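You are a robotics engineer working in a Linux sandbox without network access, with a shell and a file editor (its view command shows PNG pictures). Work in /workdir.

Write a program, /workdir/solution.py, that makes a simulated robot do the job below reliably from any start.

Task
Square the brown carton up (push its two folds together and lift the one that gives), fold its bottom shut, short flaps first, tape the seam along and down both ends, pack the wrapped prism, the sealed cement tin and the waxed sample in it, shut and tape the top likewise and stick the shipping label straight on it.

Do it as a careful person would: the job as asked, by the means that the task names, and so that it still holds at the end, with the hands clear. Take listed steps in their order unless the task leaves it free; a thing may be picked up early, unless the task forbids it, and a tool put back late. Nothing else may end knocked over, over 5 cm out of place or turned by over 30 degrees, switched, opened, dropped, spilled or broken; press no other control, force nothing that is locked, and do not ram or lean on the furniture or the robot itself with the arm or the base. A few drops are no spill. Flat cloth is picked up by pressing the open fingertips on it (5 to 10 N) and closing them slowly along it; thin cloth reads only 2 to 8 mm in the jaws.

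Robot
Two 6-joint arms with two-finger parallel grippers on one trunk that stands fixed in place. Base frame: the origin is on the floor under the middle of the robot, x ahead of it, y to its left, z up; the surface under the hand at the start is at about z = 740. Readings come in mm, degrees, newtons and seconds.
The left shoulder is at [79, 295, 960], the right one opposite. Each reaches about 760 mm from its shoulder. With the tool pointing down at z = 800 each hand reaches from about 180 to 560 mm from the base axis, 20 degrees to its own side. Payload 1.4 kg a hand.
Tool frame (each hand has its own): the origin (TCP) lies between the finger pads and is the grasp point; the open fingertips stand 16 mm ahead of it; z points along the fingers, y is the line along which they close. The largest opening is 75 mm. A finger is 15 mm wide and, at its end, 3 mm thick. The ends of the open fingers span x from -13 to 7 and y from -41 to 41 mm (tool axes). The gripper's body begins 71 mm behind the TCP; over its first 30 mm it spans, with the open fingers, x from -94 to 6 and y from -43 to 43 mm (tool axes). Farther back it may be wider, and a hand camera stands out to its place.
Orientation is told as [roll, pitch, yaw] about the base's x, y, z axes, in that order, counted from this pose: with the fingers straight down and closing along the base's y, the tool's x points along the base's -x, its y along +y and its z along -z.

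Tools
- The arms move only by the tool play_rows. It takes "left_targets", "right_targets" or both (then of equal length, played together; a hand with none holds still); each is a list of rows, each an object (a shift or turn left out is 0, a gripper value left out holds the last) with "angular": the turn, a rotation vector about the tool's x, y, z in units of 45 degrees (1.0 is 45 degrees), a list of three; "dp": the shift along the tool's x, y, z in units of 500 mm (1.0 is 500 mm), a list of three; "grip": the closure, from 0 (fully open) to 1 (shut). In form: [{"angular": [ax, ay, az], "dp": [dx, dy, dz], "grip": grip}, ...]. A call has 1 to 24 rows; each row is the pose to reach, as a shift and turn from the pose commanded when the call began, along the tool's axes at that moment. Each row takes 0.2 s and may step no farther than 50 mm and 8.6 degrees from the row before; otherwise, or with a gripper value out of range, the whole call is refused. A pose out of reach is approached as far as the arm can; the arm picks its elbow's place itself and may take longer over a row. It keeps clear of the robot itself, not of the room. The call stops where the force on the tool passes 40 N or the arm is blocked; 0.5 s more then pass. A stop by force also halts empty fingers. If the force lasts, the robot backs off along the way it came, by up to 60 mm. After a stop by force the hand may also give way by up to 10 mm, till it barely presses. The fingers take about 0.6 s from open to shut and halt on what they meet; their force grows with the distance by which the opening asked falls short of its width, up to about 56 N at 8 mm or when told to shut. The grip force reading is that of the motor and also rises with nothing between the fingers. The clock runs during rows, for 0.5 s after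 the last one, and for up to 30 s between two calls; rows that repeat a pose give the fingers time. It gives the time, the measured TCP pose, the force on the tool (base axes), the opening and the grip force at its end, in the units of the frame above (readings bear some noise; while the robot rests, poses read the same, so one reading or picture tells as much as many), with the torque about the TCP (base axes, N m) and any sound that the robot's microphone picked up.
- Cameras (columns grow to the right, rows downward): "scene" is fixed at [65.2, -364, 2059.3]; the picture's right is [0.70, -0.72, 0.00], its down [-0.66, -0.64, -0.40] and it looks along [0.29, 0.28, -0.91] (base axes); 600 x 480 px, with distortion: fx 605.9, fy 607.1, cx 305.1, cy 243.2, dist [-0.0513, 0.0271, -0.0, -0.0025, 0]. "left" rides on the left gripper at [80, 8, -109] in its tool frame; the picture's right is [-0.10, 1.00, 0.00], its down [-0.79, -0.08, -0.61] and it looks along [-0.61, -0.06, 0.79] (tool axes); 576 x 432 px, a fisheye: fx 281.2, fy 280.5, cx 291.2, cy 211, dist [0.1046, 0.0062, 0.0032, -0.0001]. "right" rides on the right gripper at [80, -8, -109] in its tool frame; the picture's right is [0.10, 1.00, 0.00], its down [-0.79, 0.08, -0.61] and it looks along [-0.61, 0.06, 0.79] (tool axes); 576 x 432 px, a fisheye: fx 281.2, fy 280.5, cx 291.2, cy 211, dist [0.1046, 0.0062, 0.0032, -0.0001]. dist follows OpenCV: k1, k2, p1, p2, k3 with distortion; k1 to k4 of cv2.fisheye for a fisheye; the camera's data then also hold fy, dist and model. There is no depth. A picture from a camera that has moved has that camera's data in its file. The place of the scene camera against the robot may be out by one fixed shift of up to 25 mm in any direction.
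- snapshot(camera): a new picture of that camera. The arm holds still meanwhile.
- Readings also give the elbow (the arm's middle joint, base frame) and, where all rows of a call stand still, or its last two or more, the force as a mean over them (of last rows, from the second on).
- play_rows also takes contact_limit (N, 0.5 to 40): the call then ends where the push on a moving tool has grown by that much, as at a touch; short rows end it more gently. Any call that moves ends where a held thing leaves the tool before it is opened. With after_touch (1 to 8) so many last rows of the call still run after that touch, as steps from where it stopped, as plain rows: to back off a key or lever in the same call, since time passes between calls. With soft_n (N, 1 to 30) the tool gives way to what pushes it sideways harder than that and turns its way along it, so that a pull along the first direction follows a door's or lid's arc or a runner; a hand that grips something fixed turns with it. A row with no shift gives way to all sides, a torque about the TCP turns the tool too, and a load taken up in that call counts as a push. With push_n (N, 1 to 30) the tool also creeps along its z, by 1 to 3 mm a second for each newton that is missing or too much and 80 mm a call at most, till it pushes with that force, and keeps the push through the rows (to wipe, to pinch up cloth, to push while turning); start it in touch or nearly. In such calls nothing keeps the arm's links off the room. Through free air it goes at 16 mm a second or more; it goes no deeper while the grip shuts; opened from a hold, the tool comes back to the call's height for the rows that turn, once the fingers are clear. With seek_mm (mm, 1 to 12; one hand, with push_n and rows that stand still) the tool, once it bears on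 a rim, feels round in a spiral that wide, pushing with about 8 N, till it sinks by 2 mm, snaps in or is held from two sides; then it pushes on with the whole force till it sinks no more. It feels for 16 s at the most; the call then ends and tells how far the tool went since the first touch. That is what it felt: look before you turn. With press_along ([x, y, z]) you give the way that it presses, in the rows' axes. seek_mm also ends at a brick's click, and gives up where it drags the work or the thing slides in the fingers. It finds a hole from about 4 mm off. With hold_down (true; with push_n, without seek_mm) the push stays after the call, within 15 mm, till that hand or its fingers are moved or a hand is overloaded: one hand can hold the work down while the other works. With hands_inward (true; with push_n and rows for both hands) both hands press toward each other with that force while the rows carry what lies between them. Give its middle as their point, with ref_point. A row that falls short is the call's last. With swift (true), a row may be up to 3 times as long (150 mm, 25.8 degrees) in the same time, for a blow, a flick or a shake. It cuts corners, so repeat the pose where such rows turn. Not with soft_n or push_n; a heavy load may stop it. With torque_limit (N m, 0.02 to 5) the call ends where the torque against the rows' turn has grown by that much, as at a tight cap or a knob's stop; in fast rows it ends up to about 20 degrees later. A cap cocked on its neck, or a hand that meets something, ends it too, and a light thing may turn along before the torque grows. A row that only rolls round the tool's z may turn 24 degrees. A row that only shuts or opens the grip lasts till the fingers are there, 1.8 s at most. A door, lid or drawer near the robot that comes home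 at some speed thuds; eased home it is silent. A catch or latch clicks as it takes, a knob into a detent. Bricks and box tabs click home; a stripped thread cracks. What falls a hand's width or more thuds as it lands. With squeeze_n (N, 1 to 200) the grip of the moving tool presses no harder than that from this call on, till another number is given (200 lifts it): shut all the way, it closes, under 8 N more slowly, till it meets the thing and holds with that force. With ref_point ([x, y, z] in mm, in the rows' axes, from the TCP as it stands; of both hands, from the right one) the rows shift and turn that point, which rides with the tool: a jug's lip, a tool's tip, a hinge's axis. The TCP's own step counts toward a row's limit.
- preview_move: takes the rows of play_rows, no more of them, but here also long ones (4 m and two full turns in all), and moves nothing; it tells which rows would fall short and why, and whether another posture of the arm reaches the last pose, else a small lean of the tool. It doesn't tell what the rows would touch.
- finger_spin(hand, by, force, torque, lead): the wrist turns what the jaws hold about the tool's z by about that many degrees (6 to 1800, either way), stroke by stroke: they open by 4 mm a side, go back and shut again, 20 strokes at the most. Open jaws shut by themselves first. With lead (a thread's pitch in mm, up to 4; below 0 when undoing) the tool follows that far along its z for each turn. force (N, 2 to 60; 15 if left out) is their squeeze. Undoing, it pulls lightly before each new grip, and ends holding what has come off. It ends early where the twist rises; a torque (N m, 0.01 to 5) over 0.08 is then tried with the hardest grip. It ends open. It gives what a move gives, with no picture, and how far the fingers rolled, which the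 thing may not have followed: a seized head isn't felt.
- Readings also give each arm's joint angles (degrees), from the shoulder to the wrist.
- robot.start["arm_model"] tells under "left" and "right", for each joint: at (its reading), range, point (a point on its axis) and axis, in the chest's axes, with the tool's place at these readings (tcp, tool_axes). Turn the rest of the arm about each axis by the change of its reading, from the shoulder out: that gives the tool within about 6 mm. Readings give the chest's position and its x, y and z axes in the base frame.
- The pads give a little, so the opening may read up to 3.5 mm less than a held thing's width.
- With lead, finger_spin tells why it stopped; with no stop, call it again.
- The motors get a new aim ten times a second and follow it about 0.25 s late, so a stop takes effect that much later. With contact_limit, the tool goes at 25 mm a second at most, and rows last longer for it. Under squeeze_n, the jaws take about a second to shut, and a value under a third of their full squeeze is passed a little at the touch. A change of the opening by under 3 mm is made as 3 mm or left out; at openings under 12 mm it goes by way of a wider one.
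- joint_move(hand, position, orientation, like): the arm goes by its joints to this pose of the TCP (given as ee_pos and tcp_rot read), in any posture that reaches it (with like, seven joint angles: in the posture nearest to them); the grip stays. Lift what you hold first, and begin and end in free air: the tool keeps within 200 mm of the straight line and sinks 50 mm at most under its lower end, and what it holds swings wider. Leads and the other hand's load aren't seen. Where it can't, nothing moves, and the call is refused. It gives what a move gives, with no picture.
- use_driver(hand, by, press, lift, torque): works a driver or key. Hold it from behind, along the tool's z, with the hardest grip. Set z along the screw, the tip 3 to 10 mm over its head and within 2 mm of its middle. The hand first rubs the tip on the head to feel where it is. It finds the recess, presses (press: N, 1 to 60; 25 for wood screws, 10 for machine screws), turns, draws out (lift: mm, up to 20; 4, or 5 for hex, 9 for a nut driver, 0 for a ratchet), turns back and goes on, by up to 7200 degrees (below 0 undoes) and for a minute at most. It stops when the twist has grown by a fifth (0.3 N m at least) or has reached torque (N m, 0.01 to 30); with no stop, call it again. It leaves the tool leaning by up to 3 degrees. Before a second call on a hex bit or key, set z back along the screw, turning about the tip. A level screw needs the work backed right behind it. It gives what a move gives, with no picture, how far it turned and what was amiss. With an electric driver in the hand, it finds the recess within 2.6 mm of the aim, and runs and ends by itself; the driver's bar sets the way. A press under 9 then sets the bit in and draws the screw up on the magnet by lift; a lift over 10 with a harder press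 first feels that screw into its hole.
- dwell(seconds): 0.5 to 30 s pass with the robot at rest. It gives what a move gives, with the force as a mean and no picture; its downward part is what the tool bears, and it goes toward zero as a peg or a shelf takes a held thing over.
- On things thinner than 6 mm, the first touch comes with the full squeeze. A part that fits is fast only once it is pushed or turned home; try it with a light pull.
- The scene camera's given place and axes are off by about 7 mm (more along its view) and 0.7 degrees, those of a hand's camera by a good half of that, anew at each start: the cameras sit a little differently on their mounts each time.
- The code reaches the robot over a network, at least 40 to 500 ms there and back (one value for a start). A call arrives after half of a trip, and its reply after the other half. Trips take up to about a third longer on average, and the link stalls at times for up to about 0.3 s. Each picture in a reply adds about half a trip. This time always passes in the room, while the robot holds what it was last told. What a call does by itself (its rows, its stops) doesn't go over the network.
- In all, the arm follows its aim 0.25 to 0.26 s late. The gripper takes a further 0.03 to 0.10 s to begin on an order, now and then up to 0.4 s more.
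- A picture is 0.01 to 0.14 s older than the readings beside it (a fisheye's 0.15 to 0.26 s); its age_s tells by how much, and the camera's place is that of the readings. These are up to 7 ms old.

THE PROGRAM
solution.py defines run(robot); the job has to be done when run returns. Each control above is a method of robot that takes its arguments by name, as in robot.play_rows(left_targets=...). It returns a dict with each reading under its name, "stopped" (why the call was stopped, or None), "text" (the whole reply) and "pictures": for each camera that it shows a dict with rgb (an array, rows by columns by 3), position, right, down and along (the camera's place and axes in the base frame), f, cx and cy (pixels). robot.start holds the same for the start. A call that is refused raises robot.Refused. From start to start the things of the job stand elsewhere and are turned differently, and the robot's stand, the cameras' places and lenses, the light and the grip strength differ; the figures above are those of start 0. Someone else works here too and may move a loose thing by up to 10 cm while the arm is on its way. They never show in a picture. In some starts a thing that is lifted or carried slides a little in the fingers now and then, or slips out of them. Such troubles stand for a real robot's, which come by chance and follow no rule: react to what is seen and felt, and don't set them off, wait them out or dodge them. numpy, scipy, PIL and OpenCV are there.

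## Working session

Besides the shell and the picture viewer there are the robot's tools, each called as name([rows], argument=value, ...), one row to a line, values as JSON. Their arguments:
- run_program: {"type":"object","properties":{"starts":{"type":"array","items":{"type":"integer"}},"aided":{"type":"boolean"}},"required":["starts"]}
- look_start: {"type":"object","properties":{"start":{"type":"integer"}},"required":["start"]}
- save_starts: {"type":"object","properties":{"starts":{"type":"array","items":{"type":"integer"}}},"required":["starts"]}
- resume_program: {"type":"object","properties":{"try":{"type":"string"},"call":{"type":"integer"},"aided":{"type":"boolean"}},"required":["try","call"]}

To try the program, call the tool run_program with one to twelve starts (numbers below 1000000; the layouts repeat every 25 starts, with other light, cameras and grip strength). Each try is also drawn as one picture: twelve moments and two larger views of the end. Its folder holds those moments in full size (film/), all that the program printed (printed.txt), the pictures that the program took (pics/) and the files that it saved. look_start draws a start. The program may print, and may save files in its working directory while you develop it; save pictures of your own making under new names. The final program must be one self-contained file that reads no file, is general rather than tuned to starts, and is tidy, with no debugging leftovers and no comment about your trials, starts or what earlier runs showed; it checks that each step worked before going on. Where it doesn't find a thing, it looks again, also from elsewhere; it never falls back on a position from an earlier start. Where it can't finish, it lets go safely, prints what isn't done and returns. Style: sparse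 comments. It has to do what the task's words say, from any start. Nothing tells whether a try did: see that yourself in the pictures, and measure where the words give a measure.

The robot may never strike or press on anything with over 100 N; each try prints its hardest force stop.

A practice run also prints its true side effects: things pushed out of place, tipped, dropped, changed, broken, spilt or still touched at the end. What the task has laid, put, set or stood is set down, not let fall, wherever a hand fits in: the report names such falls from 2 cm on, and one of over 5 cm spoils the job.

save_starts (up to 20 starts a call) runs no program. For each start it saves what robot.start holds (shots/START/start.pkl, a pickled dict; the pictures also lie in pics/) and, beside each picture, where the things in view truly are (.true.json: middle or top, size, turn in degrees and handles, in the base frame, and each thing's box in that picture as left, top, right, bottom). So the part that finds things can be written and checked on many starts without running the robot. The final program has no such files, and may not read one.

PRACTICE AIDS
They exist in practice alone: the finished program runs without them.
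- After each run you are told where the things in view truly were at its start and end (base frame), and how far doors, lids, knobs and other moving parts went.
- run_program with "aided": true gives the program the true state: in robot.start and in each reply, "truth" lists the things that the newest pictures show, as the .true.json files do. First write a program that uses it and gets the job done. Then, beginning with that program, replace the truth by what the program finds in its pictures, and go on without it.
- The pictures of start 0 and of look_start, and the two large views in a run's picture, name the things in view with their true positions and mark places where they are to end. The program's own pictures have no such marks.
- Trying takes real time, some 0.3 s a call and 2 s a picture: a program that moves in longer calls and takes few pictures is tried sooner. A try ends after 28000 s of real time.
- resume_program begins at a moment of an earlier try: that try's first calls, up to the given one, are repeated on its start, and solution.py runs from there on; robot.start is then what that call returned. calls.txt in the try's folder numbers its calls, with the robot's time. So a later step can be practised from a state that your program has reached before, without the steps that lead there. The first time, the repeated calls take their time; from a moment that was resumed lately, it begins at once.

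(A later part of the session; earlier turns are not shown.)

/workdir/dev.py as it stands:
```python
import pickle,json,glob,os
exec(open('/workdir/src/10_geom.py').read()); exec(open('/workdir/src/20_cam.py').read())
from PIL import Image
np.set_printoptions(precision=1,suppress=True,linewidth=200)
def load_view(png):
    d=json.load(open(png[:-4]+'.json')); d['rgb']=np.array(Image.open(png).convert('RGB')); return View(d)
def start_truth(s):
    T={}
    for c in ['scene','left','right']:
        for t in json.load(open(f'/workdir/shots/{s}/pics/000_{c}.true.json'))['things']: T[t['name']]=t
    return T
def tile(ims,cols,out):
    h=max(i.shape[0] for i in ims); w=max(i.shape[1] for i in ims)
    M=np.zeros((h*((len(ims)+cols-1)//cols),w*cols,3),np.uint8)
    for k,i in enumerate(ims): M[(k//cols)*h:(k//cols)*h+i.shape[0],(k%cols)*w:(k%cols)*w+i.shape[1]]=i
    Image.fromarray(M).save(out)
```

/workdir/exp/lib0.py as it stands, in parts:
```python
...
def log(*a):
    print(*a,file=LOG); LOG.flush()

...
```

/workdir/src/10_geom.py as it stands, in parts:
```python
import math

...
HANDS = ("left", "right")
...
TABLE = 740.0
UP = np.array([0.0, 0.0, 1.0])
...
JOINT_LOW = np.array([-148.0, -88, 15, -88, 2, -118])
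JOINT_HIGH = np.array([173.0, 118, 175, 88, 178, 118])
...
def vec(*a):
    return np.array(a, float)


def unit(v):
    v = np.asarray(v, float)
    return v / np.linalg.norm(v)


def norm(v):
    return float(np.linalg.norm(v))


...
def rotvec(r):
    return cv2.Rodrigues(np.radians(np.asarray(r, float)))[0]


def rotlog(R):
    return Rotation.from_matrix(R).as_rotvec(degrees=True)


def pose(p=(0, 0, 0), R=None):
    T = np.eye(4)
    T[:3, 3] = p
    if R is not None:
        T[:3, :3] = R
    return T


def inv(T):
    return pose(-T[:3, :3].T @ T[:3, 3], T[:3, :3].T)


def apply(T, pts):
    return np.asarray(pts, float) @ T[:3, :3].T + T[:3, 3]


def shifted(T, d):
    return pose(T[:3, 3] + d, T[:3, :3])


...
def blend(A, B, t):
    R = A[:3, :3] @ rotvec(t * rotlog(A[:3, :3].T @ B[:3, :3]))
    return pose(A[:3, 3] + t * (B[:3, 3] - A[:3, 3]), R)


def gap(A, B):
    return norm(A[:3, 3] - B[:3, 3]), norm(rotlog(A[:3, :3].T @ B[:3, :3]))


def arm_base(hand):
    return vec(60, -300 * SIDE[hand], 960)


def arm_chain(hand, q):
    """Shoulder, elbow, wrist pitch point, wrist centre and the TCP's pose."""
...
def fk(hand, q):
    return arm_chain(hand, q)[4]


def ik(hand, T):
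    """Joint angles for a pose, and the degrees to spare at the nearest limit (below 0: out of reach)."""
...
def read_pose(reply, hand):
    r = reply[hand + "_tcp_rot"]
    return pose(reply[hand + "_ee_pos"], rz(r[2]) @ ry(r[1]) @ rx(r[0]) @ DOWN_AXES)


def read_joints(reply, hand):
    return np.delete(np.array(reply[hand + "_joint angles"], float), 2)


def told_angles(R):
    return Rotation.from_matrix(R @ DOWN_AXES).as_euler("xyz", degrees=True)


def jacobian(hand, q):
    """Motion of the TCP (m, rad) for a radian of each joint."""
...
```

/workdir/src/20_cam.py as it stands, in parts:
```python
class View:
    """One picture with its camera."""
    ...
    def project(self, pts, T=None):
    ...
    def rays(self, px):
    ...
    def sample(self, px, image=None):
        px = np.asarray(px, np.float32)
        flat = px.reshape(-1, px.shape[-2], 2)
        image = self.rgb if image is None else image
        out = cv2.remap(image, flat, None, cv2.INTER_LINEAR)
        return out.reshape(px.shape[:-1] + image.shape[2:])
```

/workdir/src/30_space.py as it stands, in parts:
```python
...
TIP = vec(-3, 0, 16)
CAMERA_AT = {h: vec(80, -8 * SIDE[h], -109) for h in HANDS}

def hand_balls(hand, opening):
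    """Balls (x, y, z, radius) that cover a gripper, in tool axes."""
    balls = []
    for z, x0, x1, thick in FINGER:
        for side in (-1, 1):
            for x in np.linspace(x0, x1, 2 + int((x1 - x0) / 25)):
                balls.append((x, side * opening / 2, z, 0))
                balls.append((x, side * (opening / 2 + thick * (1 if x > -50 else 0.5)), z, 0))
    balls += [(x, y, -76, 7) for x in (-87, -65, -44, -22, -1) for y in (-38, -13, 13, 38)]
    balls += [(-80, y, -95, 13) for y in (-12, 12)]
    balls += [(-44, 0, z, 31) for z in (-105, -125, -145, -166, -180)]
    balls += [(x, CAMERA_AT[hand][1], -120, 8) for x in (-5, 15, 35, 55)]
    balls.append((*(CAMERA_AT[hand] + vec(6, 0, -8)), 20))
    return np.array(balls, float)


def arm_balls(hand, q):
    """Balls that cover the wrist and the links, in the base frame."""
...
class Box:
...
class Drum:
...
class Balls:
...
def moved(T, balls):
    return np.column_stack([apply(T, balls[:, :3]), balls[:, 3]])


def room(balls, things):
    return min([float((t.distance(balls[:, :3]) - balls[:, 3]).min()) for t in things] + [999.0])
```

```bash
cd /workdir; cat > src/40_rig.py <<'E'


class Trouble(Exception):
    pass


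# Per joint: how far friction holds it behind its command, its play (degrees), its stiffness (N m / rad).
FRICTION = vec(0.33, 1.3, 1.0, 1.25, 1.1, 0.9)
PLAY = vec(0.17, 0.06, 0.03, 0.05, 0.08, 0.08)
STIFFNESS = vec(80, 80, 80, 10, 10, 10)
TRUNK = [Box(pose(), (-200, -400, 0), (125, 400, 900), "trunk"), Drum((-20, 0), 60, 1700, "mast")]
TABLE_TOP = Box(pose(), (0, -2000, 0), (2000, 2000, TABLE), "table")


def between(A, B, mm=30.0, deg=5.0):
    d, a = gap(A, B)
    n = max(1, math.ceil(max(d / mm, a / deg)))
    return [blend(A, B, (k + 1) / n) for k in range(n)]


def through(poses, mm=30.0, deg=5.0):
    return [T for A, B in zip(poses, poses[1:]) for T in between(A, B, mm, deg)]


class Arm:
    """State of one arm. Poses are true ones; `error` (joint offsets, base, camera mount) maps readings to them."""

    def __init__(self, hand, reply):
        self.hand = hand
        self.set_error(np.zeros(18))
        self.lean = np.zeros(6)
        self.read(reply)
        self.command = self.q.copy()
        self.aim = self.q.copy()
        self.sure = False
        self.load = None
        self.weight = None

    def set_error(self, error):
        self.error = error
        base = arm_base(self.hand)
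        self.base = pose(base + error[6:9], rotvec(error[9:12])) @ pose(-base)
        self.unbase = inv(self.base)
        self.mount = pose(error[12:15], rotvec(error[15:18]))

    def read(self, reply):
        h = self.hand
        self.told = read_pose(reply, h)
        self.q = read_joints(reply, h)
        finer = ik(h, self.told)[0]
        if np.abs(finer - self.q).max() < 0.4:
            self.q = finer
        self.force = np.array(reply.get(h + "_mean force", reply[h + "_force"]), float)
        self.moment = np.array(reply[h + "_moment"], float)
        self.opening = reply[h + "_opening"]

    def at(self, q):
        return self.base @ fk(self.hand, q + self.error[:6])

    def solve(self, T):
        q, spare = ik(self.hand, self.unbase @ T)
        q = q - self.error[:6]
        return q, min(spare if q[2] < 20 else 99, (q - JOINT_LOW).min(), (JOINT_HIGH - q).min())

    @property
    def now(self):
        return self.at(self.q - PLAY * self.lean)

    @property
    def goal(self):
        return self.at(self.aim)

    def balls(self, q=None, opening=None, load=True):
        q = self.q if q is None else q
        tool = hand_balls(self.hand, round(self.opening if opening is None else opening))
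        if load and self.load is not None:
            tool = np.vstack([tool, self.load])
        return np.vstack([moved(self.at(q), tool), moved(self.base, arm_balls(self.hand, q + self.error[:6]))])

    def bulk(self, q=None, opening=None):
        """A coarse cover, as an obstacle for the other arm."""
        q = self.q if q is None else q
        half = (self.opening if opening is None else opening) / 2
        fingers = np.array([(x, s * (half + y), z, r) for s in (-1, 1) for x, y, z, r in
                            ((-4, 0, 4, 13), (-10, 4, -20, 19), (-12, 12, -50, 27), (-50, 8, -55, 27))])
        rest = self.balls(q, opening)
        return Balls(np.vstack([moved(self.at(q), fingers), rest[rest[:, 3] > 0]]), self.hand + " arm")


class Rig:
    def __init__(self, robot):
        self.robot = robot
        self.arm = {h: Arm(h, robot.start) for h in HANDS}
        self.scene_error = pose()
        self.rng = np.random.default_rng(0)

    def call(self, name, **args):
        reply = getattr(self.robot, name)(**args)
        dev_reply(self, name, reply)  # dev
        if "left_ee_pos" in reply:
            for arm in self.arm.values():
                arm.read(reply)
        return reply

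    def other(self, hand):
        return self.arm["left" if hand == "right" else "right"]

    def look(self, camera):
        view = View(self.call("snapshot", camera=camera)["pictures"][camera])
        view.camera = camera
        view.joints = {h: a.q - PLAY * a.lean for h, a in self.arm.items()}
        view.openings = {h: a.opening for h, a in self.arm.items()}
        if camera in HANDS:
            view.mount = inv(self.arm[camera].told) @ view.told
        self.aim_view(view)
        dev_view(self, view)  # dev
        return view

    def aim_view(self, view):
        if view.camera in HANDS:
            arm = self.arm[view.camera]
            view.T = arm.at(view.joints[view.camera]) @ view.mount @ arm.mount
        else:
            view.T = view.told @ self.scene_error

    def resync(self, hand):
        """Makes the commanded pose known again; needs free air."""
        arm = self.arm[hand]
        if arm.sure:
            return
        q = np.clip(arm.q, JOINT_LOW + 1, JOINT_HIGH - 1)
        T = fk(hand, q)
        try:
            self.call("joint_move", hand=hand, position=T[:3, 3].tolist(),
                      orientation=told_angles(T[:3, :3]).tolist(), like=np.insert(q, 2, 0).tolist())
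        except self.robot.Refused as why:
            log("resync refused", why)  # dev
            return
        arm.command, arm.aim, arm.lean, arm.sure = q, arm.q.copy(), np.zeros(6), True

    def commands(self, arm, joints, pushes, lean):
        """Commands that lead the joints by their friction and by the give under load."""
        out, last = [], arm.aim
        for q, push in zip(joints, pushes):
            lean = np.clip(lean + (q - last) / 0.15, -1, 1)
            last = q
            wrench = np.zeros(6)
            wrench[:len(push)] = push
            if arm.weight is not None:
                lift = UP * arm.weight[0]
                wrench += np.r_[lift, np.cross(fk(arm.hand, q)[:3, :3] @ arm.weight[1] / 1000, lift)]
            give = np.degrees(jacobian(arm.hand, q).T @ wrench / STIFFNESS) if wrench.any() else 0.0
            out.append((np.clip(q + lean * FRICTION + give, JOINT_LOW + 0.5, JOINT_HIGH - 0.5), q, lean))
        return out

    def run(self, paths, grip=None, push=None, rest=1, **options):
        """Plays poses (or joint angles) for one or both hands. Returns why it stopped, or None."""
        count = max(len(p) for p in paths.values()) + rest

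        def padded(items):
            return list(items) + [items[-1]] * (count - len(items))

        plans, grips = {}, {}
        for h, path in paths.items():
            arm = self.arm[h]
            joints = [p if np.ndim(p) == 1 else arm.solve(p)[0] for p in path]
            dev_reach(arm, path)  # dev
            force = (push or {}).get(h, np.zeros(3))
            plans[h] = self.commands(arm, padded(joints), padded(force if isinstance(force, list) else [force]), arm.lean)
            value = (grip or {}).get(h)
            grips[h] = padded(value if isinstance(value, list) else [value])
        steps, last = [], {h: self.arm[h].command for h in paths}
        for k in range(count):
            gaps = [gap(fk(h, last[h]), fk(h, plans[h][k][0])) for h in paths]
            n = max(1, math.ceil(max(max(d / 46, a / 7.9) for d, a in gaps)))
            for i in range(1, n + 1):
                steps.append({h: (last[h] + (plans[h][k][0] - last[h]) * i / n, *plans[h][k][1:], grips[h][k])
                              for h in paths})
            last = {h: plans[h][k][0] for h in paths}
        size = math.ceil(len(steps) / math.ceil(len(steps) / 24))
        for first in range(0, len(steps), size):
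            stopped = self.play(steps[first:first + size], options)
            if stopped:
                return stopped
        return None

    def play(self, steps, options):
        args = {}
        for h in steps[0]:
            origin, rows = inv(fk(h, self.arm[h].command)), []
            for step in steps:
                D = origin @ fk(h, step[h][0])
                rows.append({"dp": (D[:3, 3] / 500).tolist(), "angular": (rotlog(D[:3, :3]) / 45).tolist()})
                if step[h][3] is not None:
                    rows[-1]["grip"] = float(step[h][3])
            args[h + "_targets"] = rows
        reply = self.call("play_rows", **args, **options)
        for h in steps[0]:
            arm = self.arm[h]
            if reply["stopped"]:
                track = [arm.command] + [step[h][0] for step in steps]
                track = [a + (b - a) * t for a, b in zip(track, track[1:]) for t in np.linspace(0, 1, 9)]
                arm.command = min(track, key=lambda q: norm(fk(h, q)[:3, 3] - arm.told[:3, 3]))
                arm.aim, arm.lean, arm.sure = arm.q.copy(), np.zeros(6), False
            else:
                arm.command, arm.aim, arm.lean = steps[-1][h][:3]
        dev_moved(self, list(steps[0]), reply)  # dev
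        return reply["stopped"]

    def go(self, hand, *poses, mm=30.0, deg=5.0, grip=None, push=None, **options):
        path = through([self.arm[hand].goal, *poses], mm, deg)
        return self.run({hand: path}, {hand: grip}, None if push is None else {hand: push}, **options)

    def go_both(self, left, right, mm=30.0, deg=5.0, **options):
        ends = {"left": left, "right": right}
        n = max(len(between(self.arm[h].goal, ends[h], mm, deg)) for h in HANDS)
        return self.run({h: [blend(self.arm[h].goal, ends[h], (k + 1) / n) for k in range(n)] for h in HANDS}, **options)

    def grip(self, hand, opening, squeeze=None, push=None):
        options = {} if squeeze is None else {"squeeze_n": squeeze}
        return self.run({hand: [self.arm[hand].aim]}, {hand: 1 - opening / 75}, push and {hand: vec(*push)}, 2, **options)

    def plan(self, hand, end, things, margin=20.0, opening=None):
        """A way for the joints from the present aim to `end` that keeps clear of the things."""
        arm = self.arm[hand]
        things = list(things) + TRUNK + [TABLE_TOP, self.other(hand).bulk()]
        ends = [arm.aim, end]

        def rooms(q):
            balls = arm.balls(q, opening)
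            return np.array([room(balls, [t]) for t in things])

        tips = [arm.at(q) for q in ends]
        slack = [np.minimum(rooms(q) - 1.5, margin) for q in ends]

        def free(q):
            T = arm.at(q)
            need = np.full(len(things), margin)
            for tip, near in zip(tips, slack):
                need = np.minimum(need, near + 0.25 * norm(T[:3, 3] - tip[:3, 3]))
            return self.unfolded(hand, q) and (rooms(q) >= need).all()

        def clear(a, b):
            n = math.ceil(reach_of(b - a) / 14)
            order = sorted(range(1, n + 1), key=lambda k: -(k & -k))
            return all(free(a + (b - a) * k / n) for k in order)

        if clear(*ends):
            return ends
        trees = [[(ends[0], None)], [(ends[1], None)]]
        low = np.maximum(np.minimum(*ends) - vec(30, 45, 40, 45, 35, 35), JOINT_LOW + 3)
        high = np.minimum(np.maximum(*ends) + vec(25, 15, 35, 35, 35, 35), JOINT_HIGH - 3)

        def grow(tree, target, limit):
            node = min(tree, key=lambda n: reach_of(n[0] - target))
            for _ in range(limit):
                far = reach_of(target - node[0])
                q = target if far < 60 else node[0] + (target - node[0]) * 60 / far
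                if not clear(node[0], q):
                    break
                node = (q, node)
                tree.append(node)
                if far < 60:
                    return node, True
            return node, False

        for turn in range(900):
            side = turn % 2
            target = self.rng.uniform(low, high)
            if turn < 8:
                T = tips[side]
                target, spare = arm.solve(shifted(T, [UP * 90, -T[:3, 2] * 90, UP * 160, UP * 70 - T[:3, 2] * 110][turn // 2]))
                if spare < 1:
                    continue
            a, _ = grow(trees[side], target, 4)
            b, met = grow(trees[1 - side], a[0], 40)
            if met:
                break
        else:
            return None
        halves = []
        for node in ((a, b) if side == 0 else (b, a)):
            halves.append([])
            while node is not None:
                halves[-1].append(node[0])
                node = node[1]
        way = halves[0][::-1] + halves[1][1:]
        for _ in range(40):
            i, j = sorted(self.rng.integers(0, len(way), 2))
            if j > i + 1 and clear(way[i], way[j]):
                way[i + 1:j] = []
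        return way

    @staticmethod
    def unfolded(hand, q):
        """Whether the hand and its camera stay clear of their own arm."""
        shoulder, elbow, pitch, _, T = arm_chain(hand, q)
        links = np.array([a + (b - a) * t for a, b in ((shoulder - UP * 60, elbow), (elbow, pitch)) for t in (0, 0.2, 0.4, 0.6, 0.8)])
        ends = apply(T, [CAMERA_AT[hand], TIP])
        return np.linalg.norm(links[:, None] - ends, axis=-1).min() > 105

    def travel(self, hand, target, things, margin=20.0, opening=None, speed=1.0, rest=1):
        arm = self.arm[hand]
        end = target if np.ndim(target) == 1 else arm.solve(target)[0]
        widest = max(arm.opening, opening or 0)
        way = self.plan(hand, end, things, margin, widest) or self.plan(hand, end, things, margin / 3, widest)
        if way is None:
            raise Trouble(f"no free way for the {hand} hand")
        path = []
        for a, b in zip(way, way[1:]):
            d, turn = np.sum([gap(fk(hand, a + (b - a) * t), fk(hand, a + (b - a) * (t + 0.25))) for t in (0, 0.25, 0.5, 0.75)], 0)
            n = max(1, math.ceil(max(d / 40, turn / 7, np.abs(b - a).max() / 8) / speed))
            path += [a + (b - a) * (k + 1) / n for k in range(n)] + [b]
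        grip = None if opening is None else {hand: 1 - opening / 75}
        return self.run({hand: path[:-1]}, grip, rest=rest)


def reach_of(dq):
    """Roughly how far (mm) a change of the joints moves the hand."""
    return norm(dq * vec(9, 9, 7, 4.5, 3.3, 2.2))
E
sed -i 's/^def hand_balls/@functools.lru_cache(maxsize=None)\ndef hand_balls/' src/30_space.py; sed -i 's/^import math/import functools\nimport math/' src/10_geom.py
cat > exp/fing.py <<'E'
exec(open('/workdir/dev.py').read())
# initial polylines in pixels: outer and inner edge of each finger
INIT={'left':[[(208,188),(180,226),(150,258),(116,295)],[(221,195),(222,240),(223,290)],[(373,182),(402,214),(432,241),(456,266)],[(362,186),(368,235),(377,290)]],
'right':[[(210,180),(178,214),(148,243),(122,273)],[(222,186),(216,240),(210,292)],[(372,190),(398,224),(430,258),(462,295)],[(359,196),(358,245),(357,295)]]}
out={};ims=[]
for h in HANDS:
    V=[]
    for s in range(25):
        d=pickle.load(open(f'shots/{s}/start.pkl','rb')); v=View(d['pictures'][h]); v.M=inv(read_pose(d,h))@v.T; V.append(v)
    M=pose(np.mean([v.M[:3,3] for v in V],0),Rotation.from_matrix([v.M[:3,:3] for v in V]).mean().as_matrix())
    v0=V[0]; v0.T=M; px=[];N=[];kind=[]
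    for k,L in enumerate(INIT[h]):
        L=np.array(L,float)
        for a,b in zip(L,L[1:]):
            for t in ((0,0.5) if k%2==0 else (0,0.33,0.67)):
                px.append(a+(b-a)*t); n=unit([b[1]-a[1],a[0]-b[0]]); N.append(n*np.sign(n[0])*[-1,1,1,-1][k]); kind.append(k)
    px=np.array(px);N=np.array(N);kind=np.array(kind)
    def lift(px):
        v0.T=M; r=v0.rays(px); o=M[:3,3]
        t=np.where(kind%2==0,(7-o[0])/r[:,0],(np.where(kind<2,-37.5,37.5)-o[1])/r[:,1]); return o+r*t[:,None]
    X=np.zeros((25,6))
    for R in (14,8,4,3,3):
        P=lift(px); E=[]
        for i,v in enumerate(V):
            F=np.log(cv2.GaussianBlur(v.rgb.max(2).astype(np.float32),(0,0),0.8)+40)
            mk=lambda x:M@pose(x[:3],rotvec(x[3:]))
            p=v.project(P,mk(X[i])); s=np.arange(-R-1,R+1.01,0.25); val=v.sample(p[:,None]+N[:,None]*s[None,:,None],F)
            g=val[:,8:]-val[:,:-8]; k=g.argmax(1); good=g.max(1)>0.12; m=p+N*s[k+4][:,None]
            f=lambda x:np.r_[((v.project(P,mk(x))-m)*N).sum(1)*good,x[:3]/4*.5,x[3:]/.4*.5]
            r=least_squares(f,X[i],loss='soft_l1'); X[i]=r.x; E.append(np.where(good,r.fun[:-6],np.nan))
        px=v0.project(P,M@pose(X.mean(0)[:3],rotvec(X.mean(0)[3:])))-N*np.nanmedian(E,0)[:,None]; X-=X.mean(0)
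    print(h,'sd',X.std(0),'res',np.nanmedian(np.abs(E)),np.nanpercentile(np.abs(E),95),np.isnan(E).mean())
    P=lift(px)
    for k in range(4): print(np.round(P[kind==k],1).tolist())
    im=V[3].rgb.copy()
    for p in V[3].project(P,M@pose(X[3,:3],rotvec(X[3,3:]))): cv2.circle(im,(int(p[0]+.5),int(p[1]+.5)),1,(0,255,0),-1)
    ims.append(im[140:330,80:500])
tile(ims,2,'v/a.png')
E
python3 exp/fing.py
```

```text
left sd [2.5 2.  5.1 0.2 0.1 0.2] res 0.11699624738745529 0.46655529434944276 0.041666666666666664
[[7.0, -43.0, 10.7], [7.0, -45.7, -4.8], [7.0, -49.2, -17.3], [7.0, -53.1, -26.8], [7.0, -56.8, -35.5], [7.0, -60.6, -44.8]]
[[4.0, -37.5, 8.8], [-2.6, -37.5, 5.1], [-8.0, -37.5, -0.5], [-12.8, -37.5, -6.3], [-17.6, -37.5, -13.1], [-22.2, -37.5, -20.1]]
[[7.0, 38.9, 7.9], [7.0, 41.5, -6.5], [7.0, 44.9, -17.7], [7.0, 48.5, -26.4], [7.0, 51.8, -34.3], [7.0, 54.4, -40.6]]
[[-7.4, 37.5, 24.9], [-15.0, 37.5, 20.0], [-21.2, 37.5, 12.8], [-26.5, 37.5, 5.4], [-31.7, 37.5, -3.4], [-36.4, 37.5, -12.4]]
right sd [2.  2.2 4.8 0.2 0.1 0.2] res 0.1487688587107937 0.531031245051063 0.055
[[7.0, -40.1, 7.3], [7.0, -42.8, -8.4], [7.0, -47.1, -20.0], [7.0, -50.8, -28.9], [7.0, -54.2, -37.0], [7.0, -57.2, -44.2]]
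[[-6.4, -37.5, 21.7], [-13.4, -37.5, 14.7], [-20.3, -37.5, 7.1], [-25.4, -37.5, -1.6], [-29.7, -37.5, -9.9], [-34.1, -37.5, -18.2]]
[[7.0, 41.3, 9.7], [7.0, 43.9, -4.5], [7.0, 47.2, -16.1], [7.0, 51.6, -26.4], [7.0, 55.6, -35.8], [7.0, 59.4, -45.0]]
[[-1.1, 37.5, 14.7], [-7.9, 37.5, 9.3], [-13.9, 37.5, 2.5], [-19.1, 37.5, -4.4], [-23.8, 37.5, -11.9], [-29.0, 37.5, -19.0]]
```

View /workdir/v/a.png

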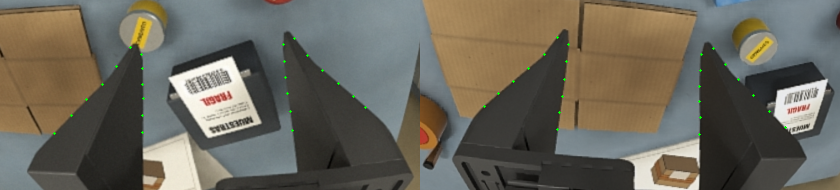

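```bash
cd /workdir; ls; wc -l src/* exp/*
```

```text
__pycache__
crop.py
dev.py
exp
mk.sh
mont.py
pics
runs
shots
show.sh
solution.py
src
start0
v
  188 src/10_geom.py
   66 src/20_cam.py
   79 src/30_space.py
  320 src/40_rig.py
   45 exp/ba.py
   31 exp/ba2.py
   17 exp/e1.py
   24 exp/e2.py
   31 exp/e3.py
   38 exp/fing.py
  108 exp/lib0.py
   53 exp/pnp.py
 1000 total
```

```bash
cd /workdir; cat src/10_geom.py src/20_cam.py src/30_space.py
```

```text
import functools
import math

import cv2
import numpy as np
from scipy.optimize import least_squares
from scipy.spatial.transform import Rotation

HANDS = ("left", "right")
SIDE = {"left": -1.0, "right": 1.0}
TABLE = 740.0
UP = np.array([0.0, 0.0, 1.0])
DOWN_AXES = np.diag([-1.0, 1.0, -1.0])
LEVEL_AXES = np.array([[0.0, 0, 1], [0, 1, 0], [-1, 0, 0]])
JOINT_LOW = np.array([-148.0, -88, 15, -88, 2, -118])
JOINT_HIGH = np.array([173.0, 118, 175, 88, 178, 118])
UPPER_ARM, FOREARM, FORE_BEND = 264.0, math.hypot(245, 60), math.degrees(math.atan2(60, 245))
WRIST_LINK = 74.0
TCP_FROM_WRIST = np.array([44.0, 0.0, 166.3])


def vec(*a):
    return np.array(a, float)


def unit(v):
    v = np.asarray(v, float)
    return v / np.linalg.norm(v)


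def norm(v):
    return float(np.linalg.norm(v))


def sind(a):
    return math.sin(math.radians(a))


def cosd(a):
    return math.cos(math.radians(a))


def atan2d(y, x):
    return math.degrees(math.atan2(y, x))


def wrap(a, period=360.0):
    return (a + period / 2) % period - period / 2


def rx(a):
    c, s = cosd(a), sind(a)
    return np.array([[1, 0, 0], [0, c, -s], [0, s, c]])


def ry(a):
    c, s = cosd(a), sind(a)
    return np.array([[c, 0, s], [0, 1, 0], [-s, 0, c]])


def rz(a):
    c, s = cosd(a), sind(a)
    return np.array([[c, -s, 0], [s, c, 0], [0, 0, 1]])


def rotvec(r):
    return cv2.Rodrigues(np.radians(np.asarray(r, float)))[0]


def rotlog(R):
    return Rotation.from_matrix(R).as_rotvec(degrees=True)


def pose(p=(0, 0, 0), R=None):
    T = np.eye(4)
    T[:3, 3] = p
    if R is not None:
        T[:3, :3] = R
    return T


def inv(T):
    return pose(-T[:3, :3].T @ T[:3, 3], T[:3, :3].T)


def apply(T, pts):
    return np.asarray(pts, float) @ T[:3, :3].T + T[:3, 3]


def shifted(T, d):
    return pose(T[:3, 3] + d, T[:3, :3])


def turned(T, R, about):
    about = np.asarray(about, float)
    return pose(about + R @ (T[:3, 3] - about), R @ T[:3, :3])


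def axes(z, x=None, y=None):
    """Rotation whose z is given and whose x (or y) lies nearest to the given one."""
    z = unit(z)
    if x is None:
        x = np.cross(y, z)
    x = unit(np.asarray(x, float) - z * np.dot(x, z))
    return np.column_stack([x, np.cross(z, x), z])


def place(point, R, at=(0, 0, 0)):
    """Pose with axes R that brings its own point `at` to `point`."""
    return pose(np.asarray(point, float) - R @ np.asarray(at, float), R)


def blend(A, B, t):
    R = A[:3, :3] @ rotvec(t * rotlog(A[:3, :3].T @ B[:3, :3]))
    return pose(A[:3, 3] + t * (B[:3, 3] - A[:3, 3]), R)


def gap(A, B):
    return norm(A[:3, 3] - B[:3, 3]), norm(rotlog(A[:3, :3].T @ B[:3, :3]))


def arm_base(hand):
    return vec(60, -300 * SIDE[hand], 960)


def arm_chain(hand, q):
    """Shoulder, elbow, wrist pitch point, wrist centre and the TCP's pose."""
    s = SIDE[hand]
    Y = rz(s * q[0])
    shoulder = arm_base(hand) + Y @ vec(20, 0, 0)
    elbow = shoulder + Y @ ry(q[1]) @ vec(0, 0, UPPER_ARM)
    pitch = elbow + Y @ ry(q[1] + q[2] - 90) @ vec(245, 0, 60)
    P = Y @ ry(q[1] + q[2] + q[3] - 90)
    wrist = pitch + P[:, 0] * WRIST_LINK
    R = P @ rz(-s * (q[4] - 90)) @ rx(s * q[5]) @ LEVEL_AXES
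    return shoulder, elbow, pitch, wrist, pose(wrist + R @ TCP_FROM_WRIST, R)


def fk(hand, q):
    return arm_chain(hand, q)[4]


def ik(hand, T):
    """Joint angles for a pose, and the degrees to spare at the nearest limit (below 0: out of reach)."""
    s = SIDE[hand]
    R = T[:3, :3]
    w = T[:3, 3] - R @ TCP_FROM_WRIST - arm_base(hand)
    yaw = atan2d(w[1], w[0])
    M = rz(-yaw) @ R @ LEVEL_AXES.T
    swing = math.degrees(math.asin(max(-1.0, min(1.0, M[1, 0]))))
    pitch = wrap(atan2d(-M[2, 0], M[0, 0]) - 45) + 45
    roll = atan2d(-M[1, 2], M[1, 1])
    r = math.hypot(w[0], w[1]) - 20 - WRIST_LINK * cosd(pitch)
    z = w[2] + WRIST_LINK * sind(pitch)
    d = math.hypot(r, z)
    c = (d * d - UPPER_ARM ** 2 - FOREARM ** 2) / (2 * UPPER_ARM * FOREARM)
    bend = math.degrees(math.acos(max(-1.0, min(1.0, c))))
    lean = atan2d(r, z) - atan2d(FOREARM * sind(bend), UPPER_ARM + FOREARM * cosd(bend))
    elbow = bend + FORE_BEND
    q = vec(s * yaw, lean, elbow, pitch + 90 - lean - elbow, 90 - s * swing, s * roll)
    spare = min((q - JOINT_LOW).min(), (JOINT_HIGH - q).min())
    if c > 1:
        spare = min(spare, UPPER_ARM + FOREARM - d - 1)
    return q, spare


def read_pose(reply, hand):
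    r = reply[hand + "_tcp_rot"]
    return pose(reply[hand + "_ee_pos"], rz(r[2]) @ ry(r[1]) @ rx(r[0]) @ DOWN_AXES)


def read_joints(reply, hand):
    return np.delete(np.array(reply[hand + "_joint angles"], float), 2)


def told_angles(R):
    return Rotation.from_matrix(R @ DOWN_AXES).as_euler("xyz", degrees=True)


def jacobian(hand, q):
    """Motion of the TCP (m, rad) for a radian of each joint."""
    shoulder, elbow, pitch, wrist, T = arm_chain(hand, q)
    s = SIDE[hand]
    across = rz(s * q[0])[:, 1]
    over = np.cross(wrist - pitch, across) / WRIST_LINK
    points = np.array([arm_base(hand), shoulder, elbow, pitch, wrist, wrist])
    turns = np.array([s * UP, across, across, across, -s * over, s * T[:3, 2]])
    return np.vstack([np.cross(turns, T[:3, 3] - points).T / 1000, turns.T])


class View:
    """One picture with its camera."""

    def __init__(self, pic):
        self.rgb = np.ascontiguousarray(pic["rgb"])
        R = np.column_stack([pic["right"], pic["down"], pic["along"]])
        self.told = pose(pic["position"], Rotation.from_matrix(R).as_matrix())
        self.T = self.told.copy()
        self.f = vec(pic["f"], pic.get("fy", pic["f"]))
        self.c = vec(pic["cx"], pic["cy"])
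        self.k = np.zeros(5)
        self.k[:len(pic.get("dist", []))] = pic.get("dist", [])
        self.fisheye = pic.get("model") == "fisheye"
        self.h, self.w = self.rgb.shape[:2]

    def project(self, pts, T=None):
        T = self.T if T is None else T
        p = (np.asarray(pts, float) - T[:3, 3]) @ T[:3, :3]
        x, y, z = p[..., 0], p[..., 1], p[..., 2]
        k = self.k
        if self.fisheye:
            r = np.hypot(x, y) + 1e-9
            t = np.arctan2(r, z)
            t2 = t * t
            s = t * (1 + t2 * (k[0] + t2 * (k[1] + t2 * (k[2] + t2 * k[3])))) / r
            return np.stack([x * s, y * s], -1) * self.f + self.c
        z = np.maximum(z, 1.0)
        x, y = x / z, y / z
        r2 = np.minimum(x * x + y * y, 2.0)
        s = 1 + r2 * (k[0] + r2 * (k[1] + r2 * k[4]))
        u = x * s + 2 * k[2] * x * y + k[3] * (r2 + 2 * x * x)
        v = y * s + k[2] * (r2 + 2 * y * y) + 2 * k[3] * x * y
        return np.stack([u, v], -1) * self.f + self.c

    def rays(self, px):
        d = ((np.asarray(px, float) - self.c) / self.f).reshape(-1, 1, 2)
        if self.fisheye:
            d = d[:, 0]
            r = np.hypot(d[:, 0], d[:, 1]) + 1e-9
            t, k = r.copy(), self.k
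            for _ in range(12):
                t2 = t * t
                t = 0.5 * t + 0.5 * r / (1 + t2 * (k[0] + t2 * (k[1] + t2 * (k[2] + t2 * k[3]))))
            v = np.column_stack([d * (np.sin(t) / r)[:, None], np.cos(t)])
        else:
            v = np.column_stack([cv2.undistortPoints(d, np.eye(3), self.k)[:, 0], np.ones(len(d))])
            v /= np.linalg.norm(v, axis=1)[:, None]
        return (v @ self.T[:3, :3].T).reshape(np.shape(px)[:-1] + (3,))

    def on_level(self, px, z):
        v, o = self.rays(px), self.T[:3, 3]
        return o + v * ((z - o[2]) / np.minimum(v[..., 2], -1e-3))[..., None]

    def inside(self, px, margin=0):
        px = np.asarray(px)
        return ((px[..., 0] >= margin) & (px[..., 0] <= self.w - 1 - margin)
                & (px[..., 1] >= margin) & (px[..., 1] <= self.h - 1 - margin))

    def sample(self, px, image=None):
        px = np.asarray(px, np.float32)
        flat = px.reshape(-1, px.shape[-2], 2)
        image = self.rgb if image is None else image
        out = cv2.remap(image, flat, None, cv2.INTER_LINEAR)
        return out.reshape(px.shape[:-1] + image.shape[2:])


# Finger cross-sections in tool axes: z, x from, x to, thickness.
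FINGER = [(16, -11, 5, 3), (6, -14, 7, 5), (-6, -19, 7, 9), (-20, -28, 8, 14), (-33, -41, 9, 20),
          (-45, -58, 11, 26), (-55, -80, 13, 33), (-66, -80, 14, 33)]
TIP = vec(-3, 0, 16)
CAMERA_AT = {h: vec(80, -8 * SIDE[h], -109) for h in HANDS}


@functools.lru_cache(maxsize=None)
def hand_balls(hand, opening):
    """Balls (x, y, z, radius) that cover a gripper, in tool axes."""
    balls = []
    for z, x0, x1, thick in FINGER:
        for side in (-1, 1):
            for x in np.linspace(x0, x1, 2 + int((x1 - x0) / 25)):
                balls.append((x, side * opening / 2, z, 0))
                balls.append((x, side * (opening / 2 + thick * (1 if x > -50 else 0.5)), z, 0))
    balls += [(x, y, -76, 7) for x in (-87, -65, -44, -22, -1) for y in (-38, -13, 13, 38)]
    balls += [(-80, y, -95, 13) for y in (-12, 12)]
    balls += [(-44, 0, z, 31) for z in (-105, -125, -145, -166, -180)]
    balls += [(x, CAMERA_AT[hand][1], -120, 8) for x in (-5, 15, 35, 55)]
    balls.append((*(CAMERA_AT[hand] + vec(6, 0, -8)), 20))
    return np.array(balls, float)


def arm_balls(hand, q):
    """Balls that cover the wrist and the links, in the base frame."""
    shoulder, elbow, pitch, wrist, _ = arm_chain(hand, q)
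    across = rz(SIDE[hand] * q[0])[:, 1]
    ahead = (wrist - pitch) / WRIST_LINK
    over = np.cross(ahead, across)
    balls = [(*(wrist + over * 45), 34), (*(wrist + over * 65), 32), (*(wrist + over * 45 - ahead * 35), 34)]
    balls += [(*(pitch + across * s), 36) for s in (-14, 14)]
    crook = elbow + ry_about(across, q[1] + q[2] - 90) @ UP * 60
    balls += [(*(crook + (pitch - crook) * t), 34) for t in np.linspace(0, 0.86, 7)]
    balls += [(*(shoulder + (elbow - shoulder) * t), 44) for t in (0.5, 0.75, 1.0)]
    return np.array(balls)


def ry_about(axis, angle):
    return rotvec(axis * angle)


class Box:
    def __init__(self, T, low, high, name=""):
        low, high = np.asarray(low, float), np.asarray(high, float)
        self.R, self.mid, self.half = T[:3, :3], apply(T, (low + high) / 2), np.abs(high - low) / 2
        self.name = name

    def distance(self, pts):
        d = np.abs((pts - self.mid) @ self.R) - self.half
        return np.linalg.norm(np.maximum(d, 0), axis=-1) + np.minimum(d.max(-1), 0)


class Drum:
    def __init__(self, xy, radius, top, name=""):
        self.xy, self.radius, self.top, self.name = np.asarray(xy, float)[:2], radius, top, name

    def distance(self, pts):
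        a = np.linalg.norm(pts[..., :2] - self.xy, axis=-1) - self.radius
        b = pts[..., 2] - self.top
        return np.hypot(np.maximum(a, 0), np.maximum(b, 0)) + np.minimum(np.maximum(a, b), 0)


class Balls:
    def __init__(self, balls, name=""):
        self.balls, self.name = balls, name

    def distance(self, pts):
        return (np.linalg.norm(pts[..., None, :] - self.balls[:, :3], axis=-1) - self.balls[:, 3]).min(-1)


def moved(T, balls):
    return np.column_stack([apply(T, balls[:, :3]), balls[:, 3]])


def room(balls, things):
    return min([float((t.distance(balls[:, :3]) - balls[:, 3]).min()) for t in things] + [999.0])
```

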